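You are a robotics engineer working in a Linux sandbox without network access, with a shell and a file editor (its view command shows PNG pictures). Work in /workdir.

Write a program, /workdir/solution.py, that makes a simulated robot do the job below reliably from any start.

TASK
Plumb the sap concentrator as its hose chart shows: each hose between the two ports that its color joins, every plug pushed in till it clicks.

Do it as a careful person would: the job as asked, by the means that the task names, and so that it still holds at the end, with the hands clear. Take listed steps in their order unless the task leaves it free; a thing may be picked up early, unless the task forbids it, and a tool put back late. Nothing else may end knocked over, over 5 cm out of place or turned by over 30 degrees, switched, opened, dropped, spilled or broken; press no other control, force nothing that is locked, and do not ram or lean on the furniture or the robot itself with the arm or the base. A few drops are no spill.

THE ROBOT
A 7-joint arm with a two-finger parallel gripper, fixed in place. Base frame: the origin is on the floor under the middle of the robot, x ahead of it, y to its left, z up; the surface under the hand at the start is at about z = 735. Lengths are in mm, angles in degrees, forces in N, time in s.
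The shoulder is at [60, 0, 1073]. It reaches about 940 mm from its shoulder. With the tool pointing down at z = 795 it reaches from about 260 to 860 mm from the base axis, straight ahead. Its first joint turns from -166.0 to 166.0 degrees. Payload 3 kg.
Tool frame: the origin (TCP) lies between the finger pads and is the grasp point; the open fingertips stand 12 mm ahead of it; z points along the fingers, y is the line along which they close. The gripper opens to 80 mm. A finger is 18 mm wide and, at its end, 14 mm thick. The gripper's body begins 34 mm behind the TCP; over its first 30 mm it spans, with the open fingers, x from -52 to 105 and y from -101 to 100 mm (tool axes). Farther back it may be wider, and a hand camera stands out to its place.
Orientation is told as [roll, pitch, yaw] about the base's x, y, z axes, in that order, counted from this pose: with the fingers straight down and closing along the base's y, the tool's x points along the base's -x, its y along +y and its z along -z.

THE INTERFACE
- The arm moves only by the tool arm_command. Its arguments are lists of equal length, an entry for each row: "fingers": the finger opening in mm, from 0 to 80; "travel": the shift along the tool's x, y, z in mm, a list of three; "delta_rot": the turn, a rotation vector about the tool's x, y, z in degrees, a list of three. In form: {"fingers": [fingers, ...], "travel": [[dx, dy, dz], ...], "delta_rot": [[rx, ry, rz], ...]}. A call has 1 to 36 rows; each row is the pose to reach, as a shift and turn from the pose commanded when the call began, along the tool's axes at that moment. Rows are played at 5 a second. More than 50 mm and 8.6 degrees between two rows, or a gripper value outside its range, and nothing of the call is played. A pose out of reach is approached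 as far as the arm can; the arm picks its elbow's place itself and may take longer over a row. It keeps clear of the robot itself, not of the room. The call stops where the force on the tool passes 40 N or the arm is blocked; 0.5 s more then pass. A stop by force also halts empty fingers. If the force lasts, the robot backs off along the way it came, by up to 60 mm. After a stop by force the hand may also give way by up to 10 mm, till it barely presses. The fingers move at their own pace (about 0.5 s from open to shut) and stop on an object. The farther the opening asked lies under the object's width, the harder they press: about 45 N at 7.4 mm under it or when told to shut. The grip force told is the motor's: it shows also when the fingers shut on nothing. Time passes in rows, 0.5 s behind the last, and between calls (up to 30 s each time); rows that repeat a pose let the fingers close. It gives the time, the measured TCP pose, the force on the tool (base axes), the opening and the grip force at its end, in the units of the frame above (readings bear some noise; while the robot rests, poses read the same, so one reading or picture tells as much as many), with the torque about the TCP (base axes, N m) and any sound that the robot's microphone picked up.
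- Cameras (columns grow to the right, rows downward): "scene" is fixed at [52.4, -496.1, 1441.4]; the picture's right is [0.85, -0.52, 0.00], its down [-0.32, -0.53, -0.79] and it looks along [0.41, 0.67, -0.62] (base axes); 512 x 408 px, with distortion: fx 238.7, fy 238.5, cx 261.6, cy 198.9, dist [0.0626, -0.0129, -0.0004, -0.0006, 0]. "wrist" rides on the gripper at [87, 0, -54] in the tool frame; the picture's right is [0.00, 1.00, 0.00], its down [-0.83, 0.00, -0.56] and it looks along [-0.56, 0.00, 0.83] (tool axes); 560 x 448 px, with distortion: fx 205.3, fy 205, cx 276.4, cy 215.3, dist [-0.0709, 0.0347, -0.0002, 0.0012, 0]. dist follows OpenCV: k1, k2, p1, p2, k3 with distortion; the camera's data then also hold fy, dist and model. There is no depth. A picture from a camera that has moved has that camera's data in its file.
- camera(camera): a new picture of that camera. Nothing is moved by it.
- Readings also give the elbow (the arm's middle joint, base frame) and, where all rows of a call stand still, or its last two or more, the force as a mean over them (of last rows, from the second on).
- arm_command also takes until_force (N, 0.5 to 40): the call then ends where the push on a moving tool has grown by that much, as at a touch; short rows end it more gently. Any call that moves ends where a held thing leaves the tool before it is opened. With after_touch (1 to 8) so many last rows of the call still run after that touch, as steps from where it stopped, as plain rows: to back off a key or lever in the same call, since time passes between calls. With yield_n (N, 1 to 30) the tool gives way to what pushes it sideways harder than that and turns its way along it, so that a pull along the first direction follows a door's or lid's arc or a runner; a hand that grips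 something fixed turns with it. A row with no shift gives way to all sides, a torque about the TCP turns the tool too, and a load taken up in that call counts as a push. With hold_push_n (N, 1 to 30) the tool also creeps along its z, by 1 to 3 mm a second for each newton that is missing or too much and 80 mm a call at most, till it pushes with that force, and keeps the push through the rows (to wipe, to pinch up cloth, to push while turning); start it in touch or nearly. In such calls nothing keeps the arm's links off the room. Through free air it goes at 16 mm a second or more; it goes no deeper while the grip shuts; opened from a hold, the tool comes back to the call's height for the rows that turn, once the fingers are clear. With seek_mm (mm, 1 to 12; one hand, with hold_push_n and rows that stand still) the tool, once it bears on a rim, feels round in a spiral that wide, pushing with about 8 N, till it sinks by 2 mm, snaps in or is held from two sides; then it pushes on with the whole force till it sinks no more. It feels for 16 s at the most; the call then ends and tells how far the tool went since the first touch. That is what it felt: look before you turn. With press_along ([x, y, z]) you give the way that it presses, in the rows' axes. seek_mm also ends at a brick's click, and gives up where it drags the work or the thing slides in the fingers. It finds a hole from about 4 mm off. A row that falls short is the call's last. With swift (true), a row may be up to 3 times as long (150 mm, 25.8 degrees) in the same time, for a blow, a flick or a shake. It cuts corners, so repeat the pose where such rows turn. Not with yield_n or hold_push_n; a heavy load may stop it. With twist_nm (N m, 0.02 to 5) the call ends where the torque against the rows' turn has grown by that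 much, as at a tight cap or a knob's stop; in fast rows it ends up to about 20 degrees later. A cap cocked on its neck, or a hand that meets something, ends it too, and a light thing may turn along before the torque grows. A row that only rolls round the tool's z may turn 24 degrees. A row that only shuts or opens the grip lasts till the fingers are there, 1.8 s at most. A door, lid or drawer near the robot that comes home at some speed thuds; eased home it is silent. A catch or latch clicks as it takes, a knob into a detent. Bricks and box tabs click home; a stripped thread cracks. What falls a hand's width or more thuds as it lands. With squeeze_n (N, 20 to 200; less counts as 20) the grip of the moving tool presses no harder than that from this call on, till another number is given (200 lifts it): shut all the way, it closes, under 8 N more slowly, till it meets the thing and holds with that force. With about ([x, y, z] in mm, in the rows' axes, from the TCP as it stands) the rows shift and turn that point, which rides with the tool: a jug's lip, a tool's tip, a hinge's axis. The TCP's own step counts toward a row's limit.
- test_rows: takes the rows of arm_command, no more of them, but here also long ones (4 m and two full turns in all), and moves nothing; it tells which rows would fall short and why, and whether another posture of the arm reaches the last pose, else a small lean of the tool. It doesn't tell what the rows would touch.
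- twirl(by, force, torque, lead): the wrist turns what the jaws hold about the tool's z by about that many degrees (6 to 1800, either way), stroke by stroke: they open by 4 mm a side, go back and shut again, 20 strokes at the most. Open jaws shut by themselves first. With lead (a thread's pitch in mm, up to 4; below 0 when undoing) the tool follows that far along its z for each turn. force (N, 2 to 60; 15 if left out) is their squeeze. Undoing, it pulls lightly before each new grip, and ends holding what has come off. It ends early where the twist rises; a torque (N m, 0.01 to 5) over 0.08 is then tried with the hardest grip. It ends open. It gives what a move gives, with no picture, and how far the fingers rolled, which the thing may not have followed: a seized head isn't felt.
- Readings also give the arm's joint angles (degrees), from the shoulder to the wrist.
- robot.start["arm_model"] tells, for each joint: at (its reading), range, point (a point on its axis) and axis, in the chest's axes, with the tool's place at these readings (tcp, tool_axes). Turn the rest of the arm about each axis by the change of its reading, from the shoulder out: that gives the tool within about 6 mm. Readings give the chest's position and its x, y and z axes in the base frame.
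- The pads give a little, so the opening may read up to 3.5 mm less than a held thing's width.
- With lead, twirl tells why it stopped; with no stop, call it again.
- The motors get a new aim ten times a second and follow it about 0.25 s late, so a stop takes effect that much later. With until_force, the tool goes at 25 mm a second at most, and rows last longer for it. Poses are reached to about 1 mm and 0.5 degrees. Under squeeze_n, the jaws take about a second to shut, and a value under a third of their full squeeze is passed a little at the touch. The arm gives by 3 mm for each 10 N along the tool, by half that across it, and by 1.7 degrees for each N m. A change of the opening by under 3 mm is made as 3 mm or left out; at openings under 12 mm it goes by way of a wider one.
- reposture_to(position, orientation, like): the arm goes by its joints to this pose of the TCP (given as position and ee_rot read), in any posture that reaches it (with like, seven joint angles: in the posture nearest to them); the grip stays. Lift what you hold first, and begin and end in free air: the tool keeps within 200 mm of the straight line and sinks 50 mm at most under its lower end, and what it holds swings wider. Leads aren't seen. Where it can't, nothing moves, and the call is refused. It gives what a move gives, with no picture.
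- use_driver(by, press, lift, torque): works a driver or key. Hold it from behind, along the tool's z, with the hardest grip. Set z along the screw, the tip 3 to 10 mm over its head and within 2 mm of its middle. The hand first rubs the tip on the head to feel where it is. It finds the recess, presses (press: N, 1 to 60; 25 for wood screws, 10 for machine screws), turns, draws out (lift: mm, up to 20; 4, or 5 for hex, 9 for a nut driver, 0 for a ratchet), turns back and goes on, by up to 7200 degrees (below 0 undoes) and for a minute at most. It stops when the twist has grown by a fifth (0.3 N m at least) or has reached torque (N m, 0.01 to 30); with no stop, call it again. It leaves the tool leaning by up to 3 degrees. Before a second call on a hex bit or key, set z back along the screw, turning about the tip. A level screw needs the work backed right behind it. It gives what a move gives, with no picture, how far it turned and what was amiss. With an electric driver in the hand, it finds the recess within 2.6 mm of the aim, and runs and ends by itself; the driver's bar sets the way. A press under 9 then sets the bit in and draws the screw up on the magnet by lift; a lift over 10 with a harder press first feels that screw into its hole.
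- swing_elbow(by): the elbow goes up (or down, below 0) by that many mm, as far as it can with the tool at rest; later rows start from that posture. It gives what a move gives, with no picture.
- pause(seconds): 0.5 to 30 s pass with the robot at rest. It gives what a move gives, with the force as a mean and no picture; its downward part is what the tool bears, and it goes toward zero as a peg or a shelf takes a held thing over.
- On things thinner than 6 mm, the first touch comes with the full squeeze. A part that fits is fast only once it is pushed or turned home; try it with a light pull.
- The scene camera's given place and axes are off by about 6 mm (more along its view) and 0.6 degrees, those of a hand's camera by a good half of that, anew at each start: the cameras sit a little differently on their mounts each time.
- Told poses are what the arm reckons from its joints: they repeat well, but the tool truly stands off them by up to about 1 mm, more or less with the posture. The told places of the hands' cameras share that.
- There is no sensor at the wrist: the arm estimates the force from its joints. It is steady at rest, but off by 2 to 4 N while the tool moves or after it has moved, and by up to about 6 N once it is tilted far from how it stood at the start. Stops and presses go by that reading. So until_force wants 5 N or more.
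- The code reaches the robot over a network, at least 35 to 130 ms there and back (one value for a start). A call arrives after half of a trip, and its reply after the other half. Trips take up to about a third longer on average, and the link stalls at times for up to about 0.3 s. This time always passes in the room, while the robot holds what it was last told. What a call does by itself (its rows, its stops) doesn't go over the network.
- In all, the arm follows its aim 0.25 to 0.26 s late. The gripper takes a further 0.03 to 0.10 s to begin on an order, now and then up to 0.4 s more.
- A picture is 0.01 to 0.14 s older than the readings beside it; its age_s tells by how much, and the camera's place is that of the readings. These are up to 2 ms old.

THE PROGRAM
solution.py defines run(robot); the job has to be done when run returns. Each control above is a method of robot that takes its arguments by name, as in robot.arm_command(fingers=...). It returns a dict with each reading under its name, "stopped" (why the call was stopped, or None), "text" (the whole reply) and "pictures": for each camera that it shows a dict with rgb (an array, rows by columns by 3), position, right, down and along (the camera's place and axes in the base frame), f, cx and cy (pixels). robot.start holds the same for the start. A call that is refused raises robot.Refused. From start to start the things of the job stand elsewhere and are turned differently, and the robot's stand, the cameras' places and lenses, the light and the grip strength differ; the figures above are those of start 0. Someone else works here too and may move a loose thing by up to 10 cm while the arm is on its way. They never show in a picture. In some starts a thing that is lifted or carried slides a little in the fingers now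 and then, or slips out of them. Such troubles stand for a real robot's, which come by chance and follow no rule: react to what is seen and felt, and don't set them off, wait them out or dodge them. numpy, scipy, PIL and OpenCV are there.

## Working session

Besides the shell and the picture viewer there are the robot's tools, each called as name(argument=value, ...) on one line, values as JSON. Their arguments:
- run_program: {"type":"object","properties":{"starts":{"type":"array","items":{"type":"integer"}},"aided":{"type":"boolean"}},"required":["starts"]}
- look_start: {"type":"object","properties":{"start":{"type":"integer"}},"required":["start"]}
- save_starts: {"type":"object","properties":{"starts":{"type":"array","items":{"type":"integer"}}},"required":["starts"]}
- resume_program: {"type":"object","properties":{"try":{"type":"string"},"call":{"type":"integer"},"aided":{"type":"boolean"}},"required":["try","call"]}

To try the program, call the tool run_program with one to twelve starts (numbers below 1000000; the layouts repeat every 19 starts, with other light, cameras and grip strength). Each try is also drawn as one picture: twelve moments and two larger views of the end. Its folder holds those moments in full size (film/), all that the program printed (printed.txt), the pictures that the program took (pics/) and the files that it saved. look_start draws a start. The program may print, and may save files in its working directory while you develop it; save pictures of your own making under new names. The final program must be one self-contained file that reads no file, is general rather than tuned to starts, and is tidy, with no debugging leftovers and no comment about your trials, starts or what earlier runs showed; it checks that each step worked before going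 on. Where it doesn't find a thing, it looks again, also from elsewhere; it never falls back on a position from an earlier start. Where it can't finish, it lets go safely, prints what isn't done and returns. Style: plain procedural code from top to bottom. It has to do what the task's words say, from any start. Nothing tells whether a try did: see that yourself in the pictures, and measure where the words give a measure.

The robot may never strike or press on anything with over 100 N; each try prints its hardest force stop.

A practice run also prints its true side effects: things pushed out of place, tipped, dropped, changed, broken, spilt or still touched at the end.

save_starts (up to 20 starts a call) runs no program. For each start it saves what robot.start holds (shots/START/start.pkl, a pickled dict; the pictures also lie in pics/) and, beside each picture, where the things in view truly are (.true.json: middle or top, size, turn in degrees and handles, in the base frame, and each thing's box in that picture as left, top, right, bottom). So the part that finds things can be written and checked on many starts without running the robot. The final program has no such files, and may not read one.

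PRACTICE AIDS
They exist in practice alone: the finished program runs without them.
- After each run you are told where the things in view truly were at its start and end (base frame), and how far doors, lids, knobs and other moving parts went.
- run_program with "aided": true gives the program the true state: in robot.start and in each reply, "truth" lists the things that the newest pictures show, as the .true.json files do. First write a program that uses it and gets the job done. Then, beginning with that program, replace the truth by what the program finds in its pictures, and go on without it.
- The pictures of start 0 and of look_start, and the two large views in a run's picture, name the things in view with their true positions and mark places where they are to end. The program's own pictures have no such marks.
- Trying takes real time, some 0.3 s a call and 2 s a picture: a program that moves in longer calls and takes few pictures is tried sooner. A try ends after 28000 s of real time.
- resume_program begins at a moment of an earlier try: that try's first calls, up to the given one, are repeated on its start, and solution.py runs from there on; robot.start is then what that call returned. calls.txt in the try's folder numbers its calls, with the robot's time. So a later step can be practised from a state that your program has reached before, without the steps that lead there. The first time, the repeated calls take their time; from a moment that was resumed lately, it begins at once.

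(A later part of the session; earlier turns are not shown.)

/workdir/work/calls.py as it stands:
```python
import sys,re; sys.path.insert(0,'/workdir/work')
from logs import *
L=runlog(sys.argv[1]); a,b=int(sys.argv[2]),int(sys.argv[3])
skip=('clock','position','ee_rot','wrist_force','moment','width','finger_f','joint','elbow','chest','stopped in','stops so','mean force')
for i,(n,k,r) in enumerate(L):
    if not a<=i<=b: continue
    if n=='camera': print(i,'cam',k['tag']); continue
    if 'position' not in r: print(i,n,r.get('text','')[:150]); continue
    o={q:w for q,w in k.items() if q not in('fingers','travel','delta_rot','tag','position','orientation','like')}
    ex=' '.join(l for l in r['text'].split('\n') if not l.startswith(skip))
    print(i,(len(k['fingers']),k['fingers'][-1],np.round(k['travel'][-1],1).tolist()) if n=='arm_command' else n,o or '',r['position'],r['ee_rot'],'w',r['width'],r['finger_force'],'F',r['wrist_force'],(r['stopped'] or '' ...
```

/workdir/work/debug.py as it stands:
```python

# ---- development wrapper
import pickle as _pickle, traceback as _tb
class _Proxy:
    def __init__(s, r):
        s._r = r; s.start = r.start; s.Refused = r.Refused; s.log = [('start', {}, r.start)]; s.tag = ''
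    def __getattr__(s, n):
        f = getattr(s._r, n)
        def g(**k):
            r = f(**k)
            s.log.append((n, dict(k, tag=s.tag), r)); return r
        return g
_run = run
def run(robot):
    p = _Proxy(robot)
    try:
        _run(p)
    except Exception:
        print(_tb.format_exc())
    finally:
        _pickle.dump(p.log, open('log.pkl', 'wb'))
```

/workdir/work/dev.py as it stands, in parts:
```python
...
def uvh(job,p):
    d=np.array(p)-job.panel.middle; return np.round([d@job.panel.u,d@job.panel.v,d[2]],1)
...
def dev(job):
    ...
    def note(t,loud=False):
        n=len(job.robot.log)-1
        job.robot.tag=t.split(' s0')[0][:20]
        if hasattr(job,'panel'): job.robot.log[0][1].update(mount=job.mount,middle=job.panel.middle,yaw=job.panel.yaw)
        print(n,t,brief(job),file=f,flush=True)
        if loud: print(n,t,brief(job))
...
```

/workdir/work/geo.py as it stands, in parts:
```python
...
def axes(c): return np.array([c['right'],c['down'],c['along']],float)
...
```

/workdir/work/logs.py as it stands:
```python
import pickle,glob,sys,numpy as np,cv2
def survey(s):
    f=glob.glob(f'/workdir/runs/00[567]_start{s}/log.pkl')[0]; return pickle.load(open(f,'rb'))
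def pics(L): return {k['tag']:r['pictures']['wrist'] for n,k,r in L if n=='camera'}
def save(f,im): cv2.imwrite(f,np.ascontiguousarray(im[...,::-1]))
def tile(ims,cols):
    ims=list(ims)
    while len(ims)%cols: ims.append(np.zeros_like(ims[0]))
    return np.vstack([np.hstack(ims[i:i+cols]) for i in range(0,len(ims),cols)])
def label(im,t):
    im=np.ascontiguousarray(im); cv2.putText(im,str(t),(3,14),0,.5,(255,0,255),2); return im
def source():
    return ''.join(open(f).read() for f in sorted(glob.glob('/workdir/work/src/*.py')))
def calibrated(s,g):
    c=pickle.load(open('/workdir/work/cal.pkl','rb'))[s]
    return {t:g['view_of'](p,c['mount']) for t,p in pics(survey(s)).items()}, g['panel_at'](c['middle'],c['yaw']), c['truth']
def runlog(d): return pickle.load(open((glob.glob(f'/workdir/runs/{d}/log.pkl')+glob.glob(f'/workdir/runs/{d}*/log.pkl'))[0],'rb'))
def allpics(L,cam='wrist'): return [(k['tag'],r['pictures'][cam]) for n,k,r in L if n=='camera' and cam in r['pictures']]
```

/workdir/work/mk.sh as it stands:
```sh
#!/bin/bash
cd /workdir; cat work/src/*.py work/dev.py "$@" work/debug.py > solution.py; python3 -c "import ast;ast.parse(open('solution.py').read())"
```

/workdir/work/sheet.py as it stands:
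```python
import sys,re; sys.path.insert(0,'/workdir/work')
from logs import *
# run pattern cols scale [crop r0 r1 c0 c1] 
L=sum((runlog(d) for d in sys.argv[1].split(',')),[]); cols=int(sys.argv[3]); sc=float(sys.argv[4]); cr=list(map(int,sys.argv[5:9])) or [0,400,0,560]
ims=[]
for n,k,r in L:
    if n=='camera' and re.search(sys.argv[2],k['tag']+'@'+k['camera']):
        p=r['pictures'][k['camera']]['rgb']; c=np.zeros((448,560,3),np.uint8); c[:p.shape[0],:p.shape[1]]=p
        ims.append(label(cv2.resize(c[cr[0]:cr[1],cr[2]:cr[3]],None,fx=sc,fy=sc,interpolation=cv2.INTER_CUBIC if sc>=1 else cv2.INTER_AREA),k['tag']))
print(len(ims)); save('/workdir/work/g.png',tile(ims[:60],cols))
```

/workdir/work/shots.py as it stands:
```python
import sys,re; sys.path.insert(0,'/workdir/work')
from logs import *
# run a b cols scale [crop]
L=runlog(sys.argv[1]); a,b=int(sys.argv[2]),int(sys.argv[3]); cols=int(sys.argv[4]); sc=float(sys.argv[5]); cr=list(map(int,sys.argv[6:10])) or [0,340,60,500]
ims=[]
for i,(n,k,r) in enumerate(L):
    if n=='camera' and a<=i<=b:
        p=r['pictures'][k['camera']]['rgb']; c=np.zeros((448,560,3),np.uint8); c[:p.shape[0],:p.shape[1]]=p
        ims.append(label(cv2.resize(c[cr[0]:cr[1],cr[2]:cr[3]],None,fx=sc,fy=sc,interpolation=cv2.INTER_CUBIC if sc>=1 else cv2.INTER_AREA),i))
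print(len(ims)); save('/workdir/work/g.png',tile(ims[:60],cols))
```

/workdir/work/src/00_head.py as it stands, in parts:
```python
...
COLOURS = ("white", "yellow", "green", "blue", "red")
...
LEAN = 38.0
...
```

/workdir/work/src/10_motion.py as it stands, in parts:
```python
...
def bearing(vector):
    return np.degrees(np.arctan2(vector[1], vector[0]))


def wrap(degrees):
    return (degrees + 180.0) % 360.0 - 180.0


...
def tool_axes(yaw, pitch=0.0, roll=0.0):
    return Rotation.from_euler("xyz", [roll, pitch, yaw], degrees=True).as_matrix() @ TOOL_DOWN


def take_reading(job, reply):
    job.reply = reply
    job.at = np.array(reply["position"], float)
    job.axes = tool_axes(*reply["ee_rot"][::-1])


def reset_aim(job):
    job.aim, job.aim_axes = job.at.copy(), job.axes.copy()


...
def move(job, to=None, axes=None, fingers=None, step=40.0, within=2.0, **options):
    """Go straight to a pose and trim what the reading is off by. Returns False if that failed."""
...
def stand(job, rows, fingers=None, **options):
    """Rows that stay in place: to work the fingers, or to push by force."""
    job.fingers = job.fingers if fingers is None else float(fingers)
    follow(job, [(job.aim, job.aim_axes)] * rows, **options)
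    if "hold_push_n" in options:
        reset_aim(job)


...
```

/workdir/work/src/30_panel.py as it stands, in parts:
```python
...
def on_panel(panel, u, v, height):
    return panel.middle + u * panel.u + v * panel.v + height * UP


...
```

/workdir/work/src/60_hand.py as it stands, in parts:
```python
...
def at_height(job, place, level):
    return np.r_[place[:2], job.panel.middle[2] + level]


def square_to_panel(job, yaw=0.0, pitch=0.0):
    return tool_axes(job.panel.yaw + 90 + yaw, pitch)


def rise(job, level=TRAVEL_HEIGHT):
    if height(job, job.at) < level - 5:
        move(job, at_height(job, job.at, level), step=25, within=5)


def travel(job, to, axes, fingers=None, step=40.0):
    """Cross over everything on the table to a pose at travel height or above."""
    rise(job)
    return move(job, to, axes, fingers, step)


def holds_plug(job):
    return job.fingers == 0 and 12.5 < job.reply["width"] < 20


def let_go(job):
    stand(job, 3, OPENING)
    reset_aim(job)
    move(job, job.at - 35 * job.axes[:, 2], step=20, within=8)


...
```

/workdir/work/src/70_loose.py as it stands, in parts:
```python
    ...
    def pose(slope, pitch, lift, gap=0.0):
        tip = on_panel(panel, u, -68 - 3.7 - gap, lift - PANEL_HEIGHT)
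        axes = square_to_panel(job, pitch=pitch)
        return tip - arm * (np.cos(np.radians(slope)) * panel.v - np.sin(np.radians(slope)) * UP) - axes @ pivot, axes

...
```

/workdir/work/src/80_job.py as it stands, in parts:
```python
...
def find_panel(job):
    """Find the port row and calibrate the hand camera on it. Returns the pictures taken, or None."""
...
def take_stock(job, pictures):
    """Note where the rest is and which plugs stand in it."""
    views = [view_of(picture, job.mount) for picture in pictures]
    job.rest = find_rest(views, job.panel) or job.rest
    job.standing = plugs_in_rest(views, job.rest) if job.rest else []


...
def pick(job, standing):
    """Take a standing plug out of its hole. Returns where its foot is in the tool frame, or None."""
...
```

run_program(starts=[30,22,29,31,32], aided=true)

```text
start 30: the program ran to its end; ended at 352 s after 252 calls; force stops 0; side effects: none; picture: runs/016_start30/film.png
truly, at the start (base frame, mm): white hose middle [359.0, 610.0, 758.0]; white hose plug middle [309.0, 579.0, 766.0], turned -52.0 degrees; white hose plug middle [354.0, 523.0, 766.0], turned -52.0 degrees; yellow hose middle [465.0, 495.0, 750.0]; yellow hose plug middle [389.0, 479.0, 766.0], turned -51.0 degrees; yellow hose plug middle [434.0, 423.0, 766.0], turned -52.0 degrees; green hose middle [550.0, 399.0, 750.0]; green hose plug middle [469.0, 379.0, 766.0], turned -51.0 degrees; green hose plug middle [513.0, 323.0, 766.0], turned -52.0 degrees; blue hose middle [633.0, 301.0, 751.0]; blue hose plug middle [548.0, 279.0, 766.0], turned -51.0 degrees; blue hose plug middle [593.0, 222.0, 766.0], turned -51.0 degrees; red hose middle [715.0, 202.0, 751.0]; red hose plug middle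 [628.0, 179.0, 766.0], turned -51.0 degrees; red hose plug middle [673.0, 122.0, 766.0], turned -51.0 degrees; hose rest middle [487.0, 348.0, 748.0], turned -51.0 degrees
truly, at the end (base frame, mm): white hose middle [273.0, 488.0, 754.0]; white hose plug middle [243.0, 462.0, 766.0], turned -8.0 degrees; white hose plug middle [325.0, 380.0, 766.0], turned -7.0 degrees; yellow hose middle [349.0, 447.0, 764.0]; yellow hose plug middle [287.0, 418.0, 766.0], turned -8.0 degrees; yellow hose plug middle [369.0, 336.0, 766.0], turned -8.0 degrees; green hose middle [472.0, 332.0, 770.0]; green hose plug middle [407.0, 298.0, 766.0], turned -7.0 degrees; green hose plug middle [489.0, 216.0, 766.0], turned -7.0 degrees; blue hose middle [542.0, 263.0, 772.0]; blue hose plug middle [451.0, 254.0, 766.0], turned -8.0 degrees; blue hose plug middle [571.0, 134.0, 766.0], turned -7.0 degrees; red hose middle [599.0, 210.0, 775.0]; red hose plug middle [527.0, 178.0, 766.0], turned -7.0 degrees; red hose plug middle [614.0, 92.0, 766.0], turned -8.0 degrees; hose rest middle [488.0, 346.0, 748.0], turned -51.0 degrees
17 [0, 2, 1, 3, 4, 6, 5, 8, 7, 9] wwyyggbbrr t=23.9 uvh=[2.000e-01 6.510e+01 2.393e+02] w=80.0 F=[0.0, -0.5, 0.5]  
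134 held s0.31 [14.8 -0.3 -0. ] p1 true [ 0. -0. 18.] t1 t=183.1 uvh=[-31.5   0.5  85.1] w=15.2 F=[0.6, 0.7, -1.5]  
138 no click t=187.5 uvh=[-39.8  11.1  57.5] w=15.2 F=[-4.2, -3.2, 11.4] stopped in row 2: the force on the tool changed by as much as was asked; the commanded pose now lies on the row's line, as far along as the tool got stopped in row 2: the force on the tool changed by 
252 end [0, 1, 2, 3, 4, 5, 6, 7, 8, 9] t=352.0 uvh=[  0.5  30.1 240. ] w=79.6 F=[0.2, 0.6, 0.4]

start 22: the program ran to its end; ended at 285 s after 197 calls; force stops 0; side effects: none; picture: runs/016_start22/film.png
truly, at the start (base frame, mm): white hose middle [231.0, 739.0, 769.0]; white hose plug middle [183.0, 741.0, 766.0], turned -54.0 degrees; white hose plug middle [226.0, 683.0, 766.0], turned -53.0 degrees; yellow hose middle [348.0, 662.0, 767.0]; yellow hose plug middle [259.0, 638.0, 766.0], turned -53.0 degrees; yellow hose plug middle [302.0, 580.0, 766.0], turned -54.0 degrees; green hose middle [412.0, 548.0, 750.0]; green hose plug middle [336.0, 535.0, 766.0], turned -53.0 degrees; green hose plug middle [378.0, 477.0, 766.0], turned -54.0 degrees; blue hose middle [495.0, 450.0, 751.0]; blue hose plug middle [412.0, 432.0, 766.0], turned -53.0 degrees; blue hose plug middle [455.0, 374.0, 766.0], turned -53.0 degrees; red hose middle [575.0, 349.0, 751.0]; red hose plug middle [488.0, 329.0, 766.0], turned -53.0 degrees; red hose plug middle [531.0, 271.0, 766.0], turned -53.0 degrees; hose rest middle [353.0, 503.0, 748.0], turned -53.0 degrees
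truly, at the end (base frame, mm): white hose middle [146.0, 609.0, 765.0]; white hose plug middle [102.0, 604.0, 766.0], turned -5.0 degrees; white hose plug middle [184.0, 522.0, 766.0], turned -7.0 degrees; yellow hose middle [213.0, 597.0, 767.0]; yellow hose plug middle [146.0, 560.0, 766.0], turned -7.0 degrees; yellow hose plug middle [228.0, 478.0, 766.0], turned -7.0 degrees; green hose middle [325.0, 468.0, 763.0]; green hose plug middle [266.0, 439.0, 766.0], turned -7.0 degrees; green hose plug middle [348.0, 357.0, 766.0], turned -7.0 degrees; blue hose middle [398.0, 403.0, 773.0]; blue hose plug middle [310.0, 396.0, 766.0], turned -8.0 degrees; blue hose plug middle [430.0, 276.0, 766.0], turned -7.0 degrees; red hose middle [577.0, 343.0, 754.0]; red hose plug middle [487.0, 330.0, 766.0], turned -58.0 degrees; red hose plug middle [529.0, 273.0, 785.0], turned -60.0 degrees; hose rest middle [351.0, 504.0, 748.0], turned -53.0 degrees
18 [0, 2, 1, 3, 4, 6, 5, 8, 7, 9] wwyyggbbrr t=23.7 uvh=[-1.000e-01  6.540e+01  2.402e+02] w=80.0 F=[-0.4, -1.1, -2.0]  
194 lost t=279.6 uvh=[2.628e+02 1.000e-01 8.480e+01] w=0.0 F=[1.3, 1.1, -0.7]  
196 loose red t=282.2 uvh=[263.1   0.  120. ] w=31.0 F=[-0.2, -0.6, -0.4]  
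196 loose red t=282.2 uvh=[263.1   0.  120. ] w=31.0 F=[-0.2, -0.6, -0.4]  
196 loose red t=282.2 uvh=[263.1   0.  120. ] w=31.0 F=[-0.2, -0.6, -0.4]  
197 end [0, 1, 2, 3, 4, 5, 6, 8] t=284.6 uvh=[-1.000e-01  3.050e+01  2.407e+02] w=80.0 F=[1.2, 0.2, 0.2]

start 29: the program ran to its end; ended at 312 s after 225 calls; force stops 0; side effects: none; picture: runs/016_start29/film.png
truly, at the start (base frame, mm): white hose middle [329.0, 687.0, 751.0]; white hose plug middle [244.0, 662.0, 766.0], turned -44.0 degrees; white hose plug middle [296.0, 612.0, 766.0], turned -44.0 degrees; yellow hose middle [420.0, 596.0, 751.0]; yellow hose plug middle [336.0, 573.0, 766.0], turned -44.0 degrees; yellow hose plug middle [387.0, 522.0, 766.0], turned -45.0 degrees; green hose middle [511.0, 507.0, 751.0]; green hose plug middle [427.0, 483.0, 766.0], turned -44.0 degrees; green hose plug middle [478.0, 432.0, 766.0], turned -45.0 degrees; blue hose middle [602.0, 417.0, 750.0]; blue hose plug middle [518.0, 393.0, 766.0], turned -44.0 degrees; blue hose plug middle [570.0, 343.0, 766.0], turned -45.0 degrees; red hose middle [693.0, 327.0, 751.0]; red hose plug middle [609.0, 304.0, 766.0], turned -44.0 degrees; red hose plug middle [661.0, 253.0, 766.0], turned -45.0 degrees
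truly, at the end (base frame, mm): white hose middle [259.0, 605.0, 768.0]; white hose plug middle [208.0, 568.0, 766.0], turned -6.0 degrees; white hose plug middle [290.0, 486.0, 766.0], turned -7.0 degrees; yellow hose middle [321.0, 555.0, 773.0]; yellow hose plug middle [251.0, 524.0, 766.0], turned -7.0 degrees; yellow hose plug middle [334.0, 443.0, 766.0], turned -7.0 degrees; green hose middle [444.0, 435.0, 770.0]; green hose plug middle [372.0, 404.0, 766.0], turned -7.0 degrees; green hose plug middle [454.0, 322.0, 766.0], turned -7.0 degrees; blue hose middle [508.0, 366.0, 770.0]; blue hose plug middle [416.0, 360.0, 766.0], turned -7.0 degrees; blue hose plug middle [536.0, 240.0, 766.0], turned -6.0 degrees; red hose middle [563.0, 312.0, 772.0]; red hose plug middle [492.0, 284.0, 766.0], turned -7.0 degrees; red hose plug middle [578.0, 198.0, 766.0], turned -7.0 degrees; hose rest middle [449.0, 452.0, 748.0], turned -45.0 degrees
17 [0, 2, 1, 3, 4, 6, 5, 8, 7, 9] wwyyggbbrr t=22.4 uvh=[  0.5  65.4 240.2] w=80.1 F=[1.2, 1.1, 0.2]  
50 held s0.47 [-2.6 -0.1 -0. ] p3 true [-3. -0. -0.] t4 t=65.7 uvh=[-147.4   -0.7   83.5] w=16.5 F=[0.1, 2.0, 1.2]  
225 end [0, 1, 2, 3, 4, 5, 6, 7, 8, 9] t=312.1 uvh=[ -0.8  30.2 239.5] w=79.5 F=[2.5, 1.1, 0.8]

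start 31: the program ran to its end; ended at 369 s after 246 calls; force stops 0; side effects: none; picture: runs/016_start31/film.png
truly, at the start (base frame, mm): white hose middle [347.0, 539.0, 750.0]; white hose plug middle [279.0, 510.0, 766.0], turned -50.0 degrees; white hose plug middle [326.0, 455.0, 766.0], turned -50.0 degrees; yellow hose middle [433.0, 443.0, 751.0]; yellow hose plug middle [362.0, 412.0, 766.0], turned -50.0 degrees; yellow hose plug middle [409.0, 358.0, 766.0], turned -50.0 degrees; green hose middle [519.0, 347.0, 751.0]; green hose plug middle [445.0, 315.0, 766.0], turned -50.0 degrees; green hose plug middle [491.0, 260.0, 766.0], turned -50.0 degrees; blue hose middle [613.0, 243.0, 751.0]; blue hose plug middle [527.0, 217.0, 766.0], turned -49.0 degrees; blue hose plug middle [574.0, 162.0, 766.0], turned -50.0 degrees; red hose middle [696.0, 146.0, 751.0]; red hose plug middle [611.0, 120.0, 766.0], turned -50.0 degrees; red hose plug middle [657.0, 65.0, 766.0], turned -50.0 degrees
truly, at the end (base frame, mm): white hose middle [261.0, 462.0, 764.0]; white hose plug middle [208.0, 427.0, 766.0], turned -7.0 degrees; white hose plug middle [290.0, 345.0, 766.0], turned -7.0 degrees; yellow hose middle [306.0, 419.0, 771.0]; yellow hose plug middle [252.0, 383.0, 766.0], turned -7.0 degrees; yellow hose plug middle [334.0, 301.0, 766.0], turned -7.0 degrees; green hose middle [433.0, 300.0, 771.0]; green hose plug middle [372.0, 263.0, 766.0], turned -7.0 degrees; green hose plug middle [454.0, 181.0, 766.0], turned -7.0 degrees; blue hose middle [506.0, 228.0, 773.0]; blue hose plug middle [416.0, 219.0, 766.0], turned -7.0 degrees; blue hose plug middle [536.0, 99.0, 766.0], turned -7.0 degrees; red hose middle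 [536.0, 160.0, 771.0]; red hose plug middle [492.0, 142.0, 766.0], turned -6.0 degrees; red hose plug middle [578.0, 56.0, 766.0], turned -7.0 degrees; hose rest middle [466.0, 282.0, 748.0], turned -50.0 degrees
17 [0, 2, 1, 3, 4, 6, 5, 8, 7, 9] wwyyggbbrr t=22.5 uvh=[  0.3  65.  240.2] w=80.0 F=[1.5, 2.0, 1.3]  
191 pick failed t=280.2 uvh=[308.4  59.2  45.7] w=0.0 F=[1.5, -0.1, -0.8] stopped in row 4: the held thing left the tool; the commanded pose is now the measured one stopped in row 4: the held thing left the tool; the commanded pose is now the measured one
246 end [0, 1, 2, 3, 4, 5, 6, 7, 8, 9] t=368.8 uvh=[ -0.7  29.4 239.6] w=79.7 F=[1.2, -0.7, 0.2]

start 32: the program ran to its end; ended at 289 s after 204 calls; force stops 0; side effects: none; picture: runs/016_start32/film.png
truly, at the start (base frame, mm): white hose middle [302.0, 682.0, 751.0]; white hose plug middle [223.0, 639.0, 766.0], turned -38.0 degrees; white hose plug middle [280.0, 595.0, 766.0], turned -38.0 degrees; yellow hose middle [412.0, 592.0, 751.0]; yellow hose plug middle [325.0, 561.0, 766.0], turned -38.0 degrees; yellow hose plug middle [382.0, 517.0, 766.0], turned -38.0 degrees; green hose middle [511.0, 510.0, 751.0]; green hose plug middle [426.0, 483.0, 766.0], turned -37.0 degrees; green hose plug middle [483.0, 439.0, 766.0], turned -38.0 degrees; blue hose middle [608.0, 426.0, 750.0]; blue hose plug middle [528.0, 405.0, 766.0], turned -37.0 degrees; blue hose plug middle [585.0, 361.0, 766.0], turned -37.0 degrees; red hose middle [704.0, 342.0, 752.0]; red hose plug middle [629.0, 327.0, 766.0], turned -37.0 degrees; red hose plug middle [686.0, 283.0, 766.0], turned -37.0 degrees; hose rest middle [452.0, 457.0, 748.0], turned -38.0 degrees
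truly, at the end (base frame, mm): white hose middle [281.0, 602.0, 770.0]; white hose plug middle [208.0, 568.0, 766.0], turned -7.0 degrees; white hose plug middle [290.0, 486.0, 766.0], turned -7.0 degrees; yellow hose middle [328.0, 554.0, 772.0]; yellow hose plug middle [252.0, 525.0, 766.0], turned -7.0 degrees; yellow hose plug middle [334.0, 442.0, 766.0], turned -7.0 degrees; green hose middle [505.0, 514.0, 751.0]; green hose plug middle [425.0, 483.0, 766.0], turned -32.0 degrees; green hose plug middle [482.0, 439.0, 766.0], turned -32.0 degrees; blue hose middle [501.0, 357.0, 751.0]; blue hose plug middle [416.0, 360.0, 766.0], turned -7.0 degrees; blue hose plug middle [536.0, 240.0, 766.0], turned -6.0 degrees; red hose middle [561.0, 296.0, 752.0]; red hose plug middle [492.0, 284.0, 766.0], turned -7.0 degrees; red hose plug middle [578.0, 198.0, 766.0], turned -7.0 degrees; hose rest middle [451.0, 457.0, 748.0], turned -38.0 degrees
17 [0, 2, 1, 3, 4, 6, 5, 8, 7, 9] wwyyggbbrr t=22.5 uvh=[1.000e-01 6.550e+01 2.396e+02] w=79.9 F=[0.2, 0.9, 0.0]  
49 held s0.53 [-2.3  0.7 -0. ] p4 true [-4.  0. -0.] t4 t=64.0 uvh=[-146.6    0.2   85.8] w=16.7 F=[-0.8, 1.2, -0.3]  
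70 held s0.52 [11.1  0.9 -0. ] p4 true [-2.  1. 14.] t0 t=92.0 uvh=[-84.5  -0.2  85.2] w=16.0 F=[1.1, 0.9, -0.1]  
73 no click t=95.5 uvh=[-90.6   8.2  55.5] w=15.6 F=[1.7, -0.7, 1.1] stopped in row 2: the force on the tool changed by as much as was asked; the commanded pose now lies on the row's line, as far along as the tool got stopped in row 2: the force on the tool changed by as 
115 lost t=157.2 uvh=[-30.8  -0.   84.5] w=0.0 F=[1.6, 1.1, -0.2]  
117 loose green t=159.8 uvh=[-3.120e+01 -1.000e-01  1.204e+02] w=30.9 F=[0.1, -1.9, -1.1]  
117 loose green t=159.8 uvh=[-3.120e+01 -1.000e-01  1.204e+02] w=30.9 F=[0.1, -1.9, -1.1]  
117 loose green t=159.8 uvh=[-3.120e+01 -1.000e-01  1.204e+02] w=30.9 F=[0.1, -1.9, -1.1]  
130 held s0.62 [-0.7  1.5 -0. ] p4 true [-3.  1.  0.] t0 t=174.7 uvh=[200.5   0.3  85.4] w=16.7 F=[-0.2, 0.9, -0.1]  
170 held s0.58 [-2.3  0.5 -0. ] p2 true [-4. -0. -0.] t0 t=234.3 uvh=[ 2.636e+02 -1.000e-01  8.370e+01] w=16.7 F=[1.1, 0.6, 0.0]  
191 held s0.68 [10.4  0.8 -0. ] p-0 true [5. 1. 5.] t3 t=264.9 uvh=[138.6   0.2  84.9] w=16.0 F=[0.3, 0.0, -0.2]  
204 end [0, 1, 2, 3, 5, 7, 8, 9] t=288.8 uvh=[  0.3  30.3 240.5] w=79.9 F=[0.6, -0.2, -0.9]
```

```bash
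cd /workdir; python3 work/calls.py 016_start22 188 194 | cut -c1-200; python3 work/calls.py 016_start32 109 115| cut -c1-200; python3 work/calls.py 016_start32 64 70| cut -c1-200;  python3 work/calls.py 016_start31 188 192| cut -c1-200; python3 work/calls.py 016_start30 128 134| cut -c1-200; python3 work/shots.py 016_start22 195 200 1 1.5
```

```text
188 (2, 31.0, [-1.2, -0.8, 18.6])  [525.9, 271.1, 811.7] [0.1, 0.0, 34.0] w 30.6 0.0 F [0.8, -0.1, 0.4]  
189 (2, 31.0, [0.1, -0.2, -0.7])  [525.9, 271.1, 812.8] [0.1, 0.0, 33.5] w 30.6 0.1 F [1.1, -0.4, -0.5]  
190 (3, 31.0, [0.0, 0.0, 30.0]) {'until_force': 9} [526.4, 270.8, 782.6] [0.1, 0.0, 33.5] w 30.6 0.0 F [1.0, -0.1, -0.4]  
191 (4, 0.0, [0.0, 0.0, 0.0])  [526.3, 270.8, 782.6] [0.1, 0.0, 33.5] w 16.6 49.4 F [1.0, -0.1, -0.4]  
192 (4, 0.0, [-0.3, -0.4, -26.2]) {'yield_n': 2} [526.6, 270.8, 808.8] [0.1, 0.0, 33.5] w 16.6 48.6 F [0.0, 0.1, -1.5]  
193 (3, 0.0, [0.0, 0.1, -37.2])  [526.4, 270.2, 845.8] [0.1, 0.0, 33.5] w 0.0 37.4 F [0.4, -1.0, -0.6] stopped in row 3: the held thing left the tool; the commanded pose is  
194 (8, 0.0, [68.0, -6.1, -0.2])  [473.1, 227.8, 845.8] [-0.2, -0.2, 83.0] w 0.0 37.3 F [1.3, 1.1, -0.7]  
109 (2, 31.0, [1.0, -0.4, 18.9])  [421.2, 478.2, 811.7] [0.1, 0.0, 51.1] w 30.6 0.1 F [0.7, 0.4, 1.3]  
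110 (2, 31.0, [-0.0, -0.4, -0.5])  [421.3, 478.2, 811.9] [0.1, 0.0, 51.1] w 30.6 0.1 F [0.7, 0.4, 1.3]  
111 (3, 31.0, [0.0, 0.0, 30.0]) {'until_force': 9} [421.9, 478.3, 782.4] [0.1, 0.0, 51.1] w 30.6 0.0 F [-1.2, 0.3, -0.3]  
112 (4, 0.0, [0.0, 0.0, 0.0])  [421.8, 478.3, 782.3] [-0.3, -0.1, 51.1] w 16.7 36.2 F [-1.2, 0.2, -0.1]  
113 (4, 0.0, [-0.4, 0.1, -26.1]) {'yield_n': 2} [421.8, 478.8, 808.3] [-0.3, -0.1, 51.1] w 16.7 36.1 F [0.2, 0.0, -2.9]  
114 (3, 0.0, [-0.1, -0.2, -37.8])  [421.8, 477.9, 845.9] [-0.3, -0.1, 51.1] w 0.0 28.1 F [0.9, -0.1, -1.1] stopped in row 3: the held thing left the tool; the commanded pose is  
115 (6, 0.0, [93.3, -9.8, -0.3])  [370.9, 399.0, 845.6] [-0.3, -0.1, 83.1] w 0.0 27.6 F [1.6, 1.1, -0.2]  
64 (2, 31.0, [0.6, 0.4, -0.1])  [377.7, 513.0, 811.8] [-0.1, 0.4, 46.7] w 30.6 0.1 F [0.5, -1.0, -0.1]  
65 (3, 31.0, [0.1, -0.5, 29.7]) {'until_force': 9} [377.7, 512.0, 782.3] [-0.1, 0.4, 46.7] w 30.6 0.0 F [0.1, 0.0, -0.3]  
66 (4, 0.0, [0.0, 0.0, 0.0])  [377.7, 512.0, 782.4] [-0.1, 0.4, 46.7] w 17.3 36.7 F [0.0, 0.0, -0.2]  
67 (4, 0.0, [0.5, -0.1, -26.2]) {'yield_n': 2} [377.3, 511.8, 808.7] [0.1, -0.1, 46.7] w 16.0 35.7 F [-0.2, 0.7, -1.9]  
68 (3, 0.0, [-0.1, 0.1, -37.4])  [377.2, 511.5, 845.4] [0.1, -0.1, 46.7] w 16.0 36.4 F [0.0, -0.2, -2.1]  
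69 (6, 0.0, [84.8, -18.6, -0.2])  [332.8, 436.8, 846.3] [-0.2, 0.3, 82.9] w 16.0 35.7 F [1.1, 0.9, -0.1]  
70 cam pick yellow
188 (2, 31.0, [0.1, 0.4, 0.4])  [653.6, 60.9, 812.9] [0.4, -0.1, 40.1] w 30.7 0.1 F [1.1, 0.2, -0.3]  
189 (4, 31.0, [0.5, -0.8, 30.4]) {'until_force': 9} [653.9, 59.5, 781.7] [0.4, -0.1, 40.1] w 30.7 0.1 F [1.2, 0.1, -0.1]  
190 (4, 0.0, [0.0, 0.0, 0.0])  [653.8, 59.8, 781.8] [0.4, -0.1, 40.1] w 16.6 38.9 F [1.1, -0.3, -0.4]  
191 (4, 0.0, [0.2, -0.4, -25.3]) {'yield_n': 2} [653.4, 59.2, 807.1] [0.4, -0.1, 40.1] w 0.0 30.3 F [1.5, -0.1, -0.8] stopped in row 4: the held thing left the tool; the commanded pose is  
192 (3, 31.0, [0.0, 0.0, 0.0])  [653.3, 59.2, 807.1] [0.4, -0.1, 40.1] w 31.0 0.2 F [1.4, 0.0, -0.8]  
128 (2, 31.0, [0.8, -0.5, 0.5])  [463.6, 374.1, 812.8] [0.2, -0.1, 38.7] w 30.4 0.0 F [0.0, -0.7, 0.1]  
129 (4, 31.0, [-0.5, 0.2, 30.4]) {'until_force': 9} [463.8, 374.4, 781.8] [0.2, -0.1, 38.7] w 30.4 0.0 F [0.5, -0.3, -0.5]  
130 (4, 0.0, [0.0, 0.0, 0.0])  [463.8, 374.3, 781.8] [0.2, -0.1, 38.7] w 16.8 43.6 F [0.5, -0.2, -0.4]  
131 (4, 0.0, [0.2, -0.3, -25.4]) {'yield_n': 2} [464.0, 374.3, 807.6] [0.3, -0.1, 38.7] w 15.2 43.5 F [0.4, -0.5, -1.9]  
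132 (3, 0.0, [-0.1, 0.2, -38.5])  [463.5, 374.1, 845.7] [0.2, 0.0, 38.7] w 15.2 44.1 F [0.1, -1.8, -0.5]  
133 (7, 0.0, [96.0, -26.9, -0.3])  [405.9, 293.9, 846.2] [-0.2, 0.1, 83.0] w 15.2 44.2 F [0.6, 0.7, -1.5]  
134 cam pick green
0Traceback (most recent call last):
  File "/workdir/work/shots.py", line 10, in <module>
    print(len(ims)); save('/workdir/work/g.png',tile(ims[:60],cols))
                                                ~~~~^^^^^^^^^^^^^^^
  File "/workdir/work/logs.py", line 9, in tile
    return np.vstack([np.hstack(ims[i:i+cols]) for i in range(0,len(ims),cols)])
           ~~~~~~~~~^^^^^^^^^^^^^^^^^^^^^^^^^^^^^^^^^^^^^^^^^^^^^^^^^^^^^^^^^^^^
    return _nx.concatenate(arrs, 0, dtype=dtype, casting=casting)
           ~~~~~~~~~~~~~~~^^^^^^^^^^^^^^^^^^^^^^^^^^^^^^^^^^^^^^^
ValueError: need at least one array to concatenate
```

```bash
cd /workdir; ls runs/016_start22/film | tail -4; python3 - <<'E'
import cv2,glob,numpy as np
ims=[cv2.imread(sorted(glob.glob(f'/workdir/runs/016_start{s}/film/*'))[-1]) for s in (22,29,30,32)]
print([i.shape for i in ims])
cv2.imwrite('/workdir/work/g.png',np.vstack([np.hstack(ims[:2]),np.hstack(ims[2:])]))
E
```

```text
08_182s.png
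09_214s.png
10_253s.png
11_285s.png
[(400, 640, 3), (400, 640, 3), (400, 640, 3), (400, 640, 3)]
```

```bash
cd /workdir
cut -c1-200 runs/012_start18/printed.txt; cut -c1-200 runs/012_start1/printed.txt; python3 work/sheet.py 012_start18 'pinched@wrist|pivot@wrist' 5 1.6 170 330 200 360
```

```text
True [ 342.8 -287.9  761. ] wwyyggbbr- rest v [63, 63]
s0.99 uvh [431.  69. -18.] tilt 86 top -115 barb 155 el 7
True t=34.2 uvh=[424.6  44.9 -11.9] w=15.9 F=[3.5, -0.7, 0.9]  mean force: [3.2, -0.68, 0.89] [0.0, -10.3, -69.4] [-4.   0.   6.7]
    red [219.  67.   5.] tilt 3 yaw -9 [740.0, 792.0]
    red [430.  68. -16.] tilt 85 yaw 9 [733.0, 756.0]
t=45.9 uvh=[270.6 -95.4  25.6] w=16.2 F=[-1.3, 1.5, 1.4]   19.2 tilt 30 [-20.2   4.9  12.1]
t=47.2 uvh=[270.3 -90.1  30.4] w=16.4 F=[-3.5, 4.0, -0.9]   19.7 tilt 21 [-19.9   5.2  14.4]
t=48.5 uvh=[269.8 -82.2  34.2] w=16.6 F=[-1.6, 5.4, -1.2]   20.6 tilt 8 [-18.6   4.   17.6]
t=49.8 uvh=[270.1 -75.5  36.1] w=16.9 F=[-3.2, 6.2, -0.9]   22.5 tilt 6 [-17.2   4.3  19.8]
t=51.1 uvh=[270.  -75.9  37.1] w=17.1 F=[-2.5, 3.8, -0.9]   22.6 tilt 9 [-14.7   4.2  20.8]
t=52.9 uvh=[271.3 -74.5  38.1] w=14.3 F=[-1.5, 1.7, 2.0]   16.8 tilt 24 [-10.6   4.9  23.6]
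t=54.2 uvh=[270.3 -75.4  37.4] w=13.1 F=[-0.8, -1.4, 1.7]   16.6 tilt 29 [-9.3  4.6 24.4]
14.083513677246366 1.0 271.0 False
t=56.5 uvh=[269.7 -83.3  84.9] w=0.0 F=[2.3, -0.1, -0.3]   11.1 tilt 75 [-15.4   8.3  77. ]
True [393.1 378.4 761. ] -w-----b-- rest v [64, 59]
s1.04 uvh [-423.   81.  -18.] tilt 88 top 59 barb -31 el 3
True t=33.1 uvh=[-414.   104.4  -11.3] w=16.6 F=[0.0, 1.1, -0.2]  mean force: [-0.06, 0.83, -0.22] [0.0, -9.9, -166.1] [-4.   0.   6.7]
    white [-426.   79.  -18.] tilt 88 yaw -42 [731.0, 755.0]
    white [-222.   67.    5.] tilt 5 yaw 11 [740.0, 793.0]
t=46.3 uvh=[-183.5  -95.9   24.5] w=16.3 F=[-2.2, 0.9, -2.6]   22.2 tilt 29 [-23.8   5.2  16.8]
t=47.5 uvh=[-183.3  -89.    30.3] w=16.1 F=[-2.6, -0.7, -2.3]   20.9 tilt 18 [-22.2   5.4  18.9]
t=48.7 uvh=[-183.5  -81.1   34.4] w=16.1 F=[-4.9, -1.0, -0.5]   20.0 tilt 8 [-18.7   4.5  21.5]
t=50.0 uvh=[-183.6  -73.3   37.4] w=16.1 F=[-3.4, -1.5, -0.9]   20.4 tilt 3 [-15.9   5.1  24.8]
t=51.2 uvh=[-183.4  -74.5   37.5] w=16.1 F=[-5.1, -2.0, -0.4]   20.5 tilt 3 [-12.5   5.2  26.7]
t=52.6 uvh=[-183.3  -76.5   37.5] w=16.1 F=[-4.6, -1.1, -2.8]   19.9 tilt 3 [-6.7  5.4 27.7]
t=53.8 uvh=[-183.4  -76.9   37. ] w=16.1 F=[-3.4, -1.3, -1.5]   19.9 tilt 4 [-2.3  5.3 29. ]
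11.569861803723507 1.0 -183.06966689343727 True
t=56.2 uvh=[-184.2  -83.9   85. ] w=15.6 F=[-1.4, 1.1, -1.0]   35.7 tilt 4 [-2.1  4.3 29. ]
9
```

View /workdir/work/g.png

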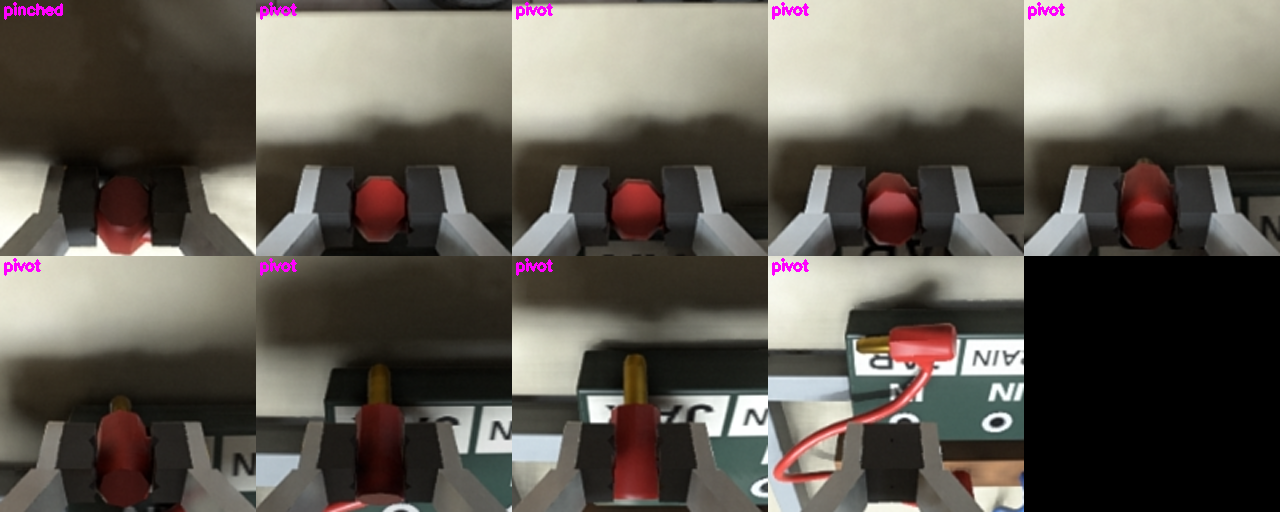

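```bash
cd /workdir
python3 - <<'E'
import sys; sys.path.insert(0,'/workdir/work')
from logs import *
ims=[]
for s in (2,4,5,14):
    P=pics(survey(s))
    for t in ('lie0','lie1','lie2'):
        if t in P: ims.append(label(P[t]['rgb'][20:300,90:470].copy(),f'{s} {t}'))
save('/workdir/work/g.png',tile(ims,3)); print(len(ims))
E
```

```text
12
```

View /workdir/work/g.png

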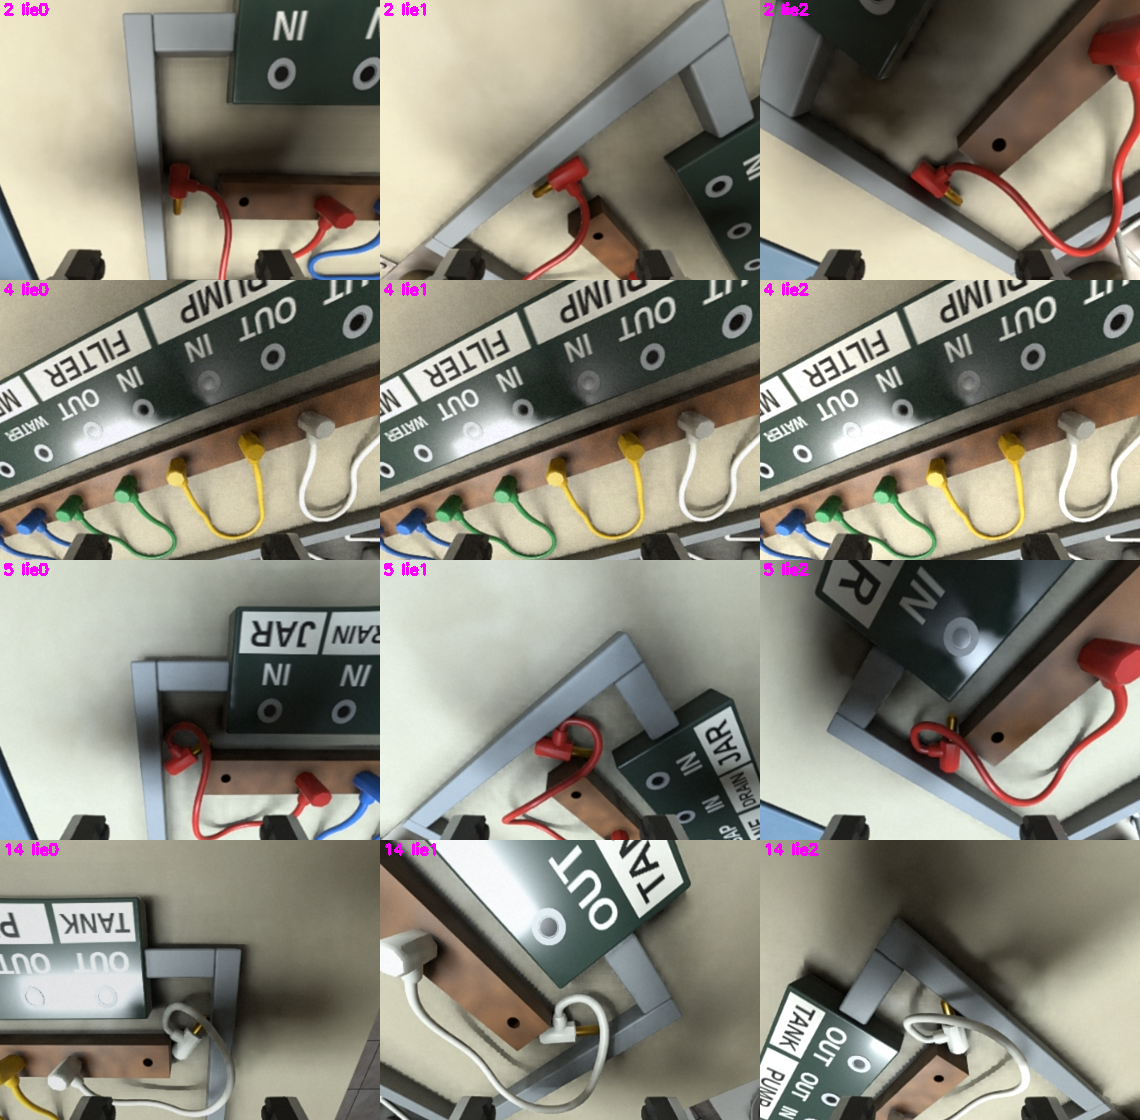

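```bash
cd /workdir; grep -h " pick [a-z]* s" runs/016*/notes.txt | awk '{printf "%s%s/%s ", substr($3,1,1), $6, substr($4,2)} END {print ""}'; python3 - <<'E'
s=open('work/src/10_motion.py').read()
s=s.replace('''def take_reading''','''def wrist_angle(place, axes):
    """About where the arm's last joint stands at a pose."""
    return wrap(bearing(place) - bearing(-axes[:, 0]))


def take_reading''')
open('work/src/10_motion.py','w').write(s)
s=open('work/src/60_hand.py').read()
a,b=s.index('def travel'),s.index('def holds_plug')
s=s[:a]+'''def travel(job, to, axes, fingers=None, step=40.0):
    """Cross over everything on the table, the wrist turning the way that its joint allows."""
    rise(job)
    swing = yaw_change((job.aim, job.aim_axes), (to, axes))
    if abs(swing) > 150:
        move(job, (job.aim + to) / 2, tool_axes(bearing(-job.aim_axes[:, 0]) + swing / 2), fingers, step, within=10)
    return move(job, to, axes, fingers, step)


'''+s[b:]
open('work/src/60_hand.py','w').write(s)
s=open('work/src/10_motion.py').read()
s=s.replace('''def take_reading''','''def yaw_change(pose, other):
    return wrap(bearing(other[0]) - bearing(pose[0])) + wrist_angle(*pose) - wrist_angle(*other)


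def take_reading''')
open('work/src/10_motion.py','w').write(s)
E
cat >> work/dev.py <<'E'
def begin(robot):
    job = SimpleNamespace(robot=robot, mount=np.zeros(6), fingers=80.0, rest=None, standing=[], connected={})
    dev(job); take_reading(job, robot.start); reset_aim(job)
    take_stock(job, find_panel(job)); job.wiring=dict(white=[0,2],yellow=[1,3],green=[4,6],blue=[5,8],red=[7,9])
    job.note(''.join(p.colour[0] for p in job.standing),True)
    return job
E
cat > work/e9.py <<'E'
def run(robot):
    job=begin(robot); P=job.panel
    c=[c for c in COLOURS if sum(p.colour==c for p in job.standing)==1][0]; p=[p for p in job.standing if p.colour==c][0]; sg=np.sign(uvh(job,p.foot)[0])
    foot=pick(job,p); hole=job.at.copy(); ax=job.axes.copy(); print(uvh(job,hole))
    def st(t):
        job.note(t); T=job.robot.camera(camera='scene')['truth']+job.robot.camera(camera='wrist')['truth']; T=[x for x in T if x['name']==c+' hose plug' and np.linalg.norm(x['centre']-job.at)>50]
        print(t,uvh(job,job.at).round(),job.reply['wrist_force'],[(uvh(job,x['centre']).round().tolist(),x['tilt'],round(wrap(x['yaw']-P.yaw))) for x in T[:1]])
    rise(job); v=uvh(job,hole)[1]
    move(job,on_panel(P,sg*290,v-10,170),square_to_panel(job),step=15); st('a')
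    move(job,on_panel(P,sg*300,v-30,250),step=15); st('b')
    move(job,on_panel(P,sg*300,v-30,320),step=15); st('c')
    move(job,on_panel(P,sg*360,20,320),step=15); stand(job,8); st('d')
    move(job,on_panel(P,sg*360,20,250),step=10); st('e')
    move(job,on_panel(P,sg*330,25,200),step=10); st('f')
    move(job,at_height(job,hole,100),step=15); st('g')
    move(job,hole,ax,step=15,within=0.5); st('h')
    stand(job,2,hold_push_n=10,seek_mm=4); job.note('in',True); let_go(job)
    travel(job,on_panel(P,sg*340,100,140),square_to_panel(job),80); st('i')
E
work/mk.sh work/e9.py
```

```text
w-15/0.58 w107/0.68 y-10/0.50 y75/0.45 g-9/0.65 g68/0.58 b-9/0.59 b70/0.63 r-11/0.57 w0/0.64 w58/0.74 y0/0.37 y-28/0.52 g1/0.61 g60/0.48 b1/0.58 b76/0.49 r1/0.54 r-14/0.50 w-7/0.55 w77/0.75 y-6/0.60 y78/0.39 g-6/0.64 g59/0.50 b-6/0.60 b65/0.62 r-7/0.56 r7/0.50 w-4/0.63 w66/0.74 y-8/0.39 y-29/0.53 g-5/0.58 g61/0.50 b-4/0.60 b-19/0.61 r-5/0.47 r-6/0.51 r119/0.46 w7/0.62 w46/0.66 y2/0.45 y-15/0.46 g6/0.62 b9/0.65 b-39/0.62 r6/0.54 r-41/0.48 
```

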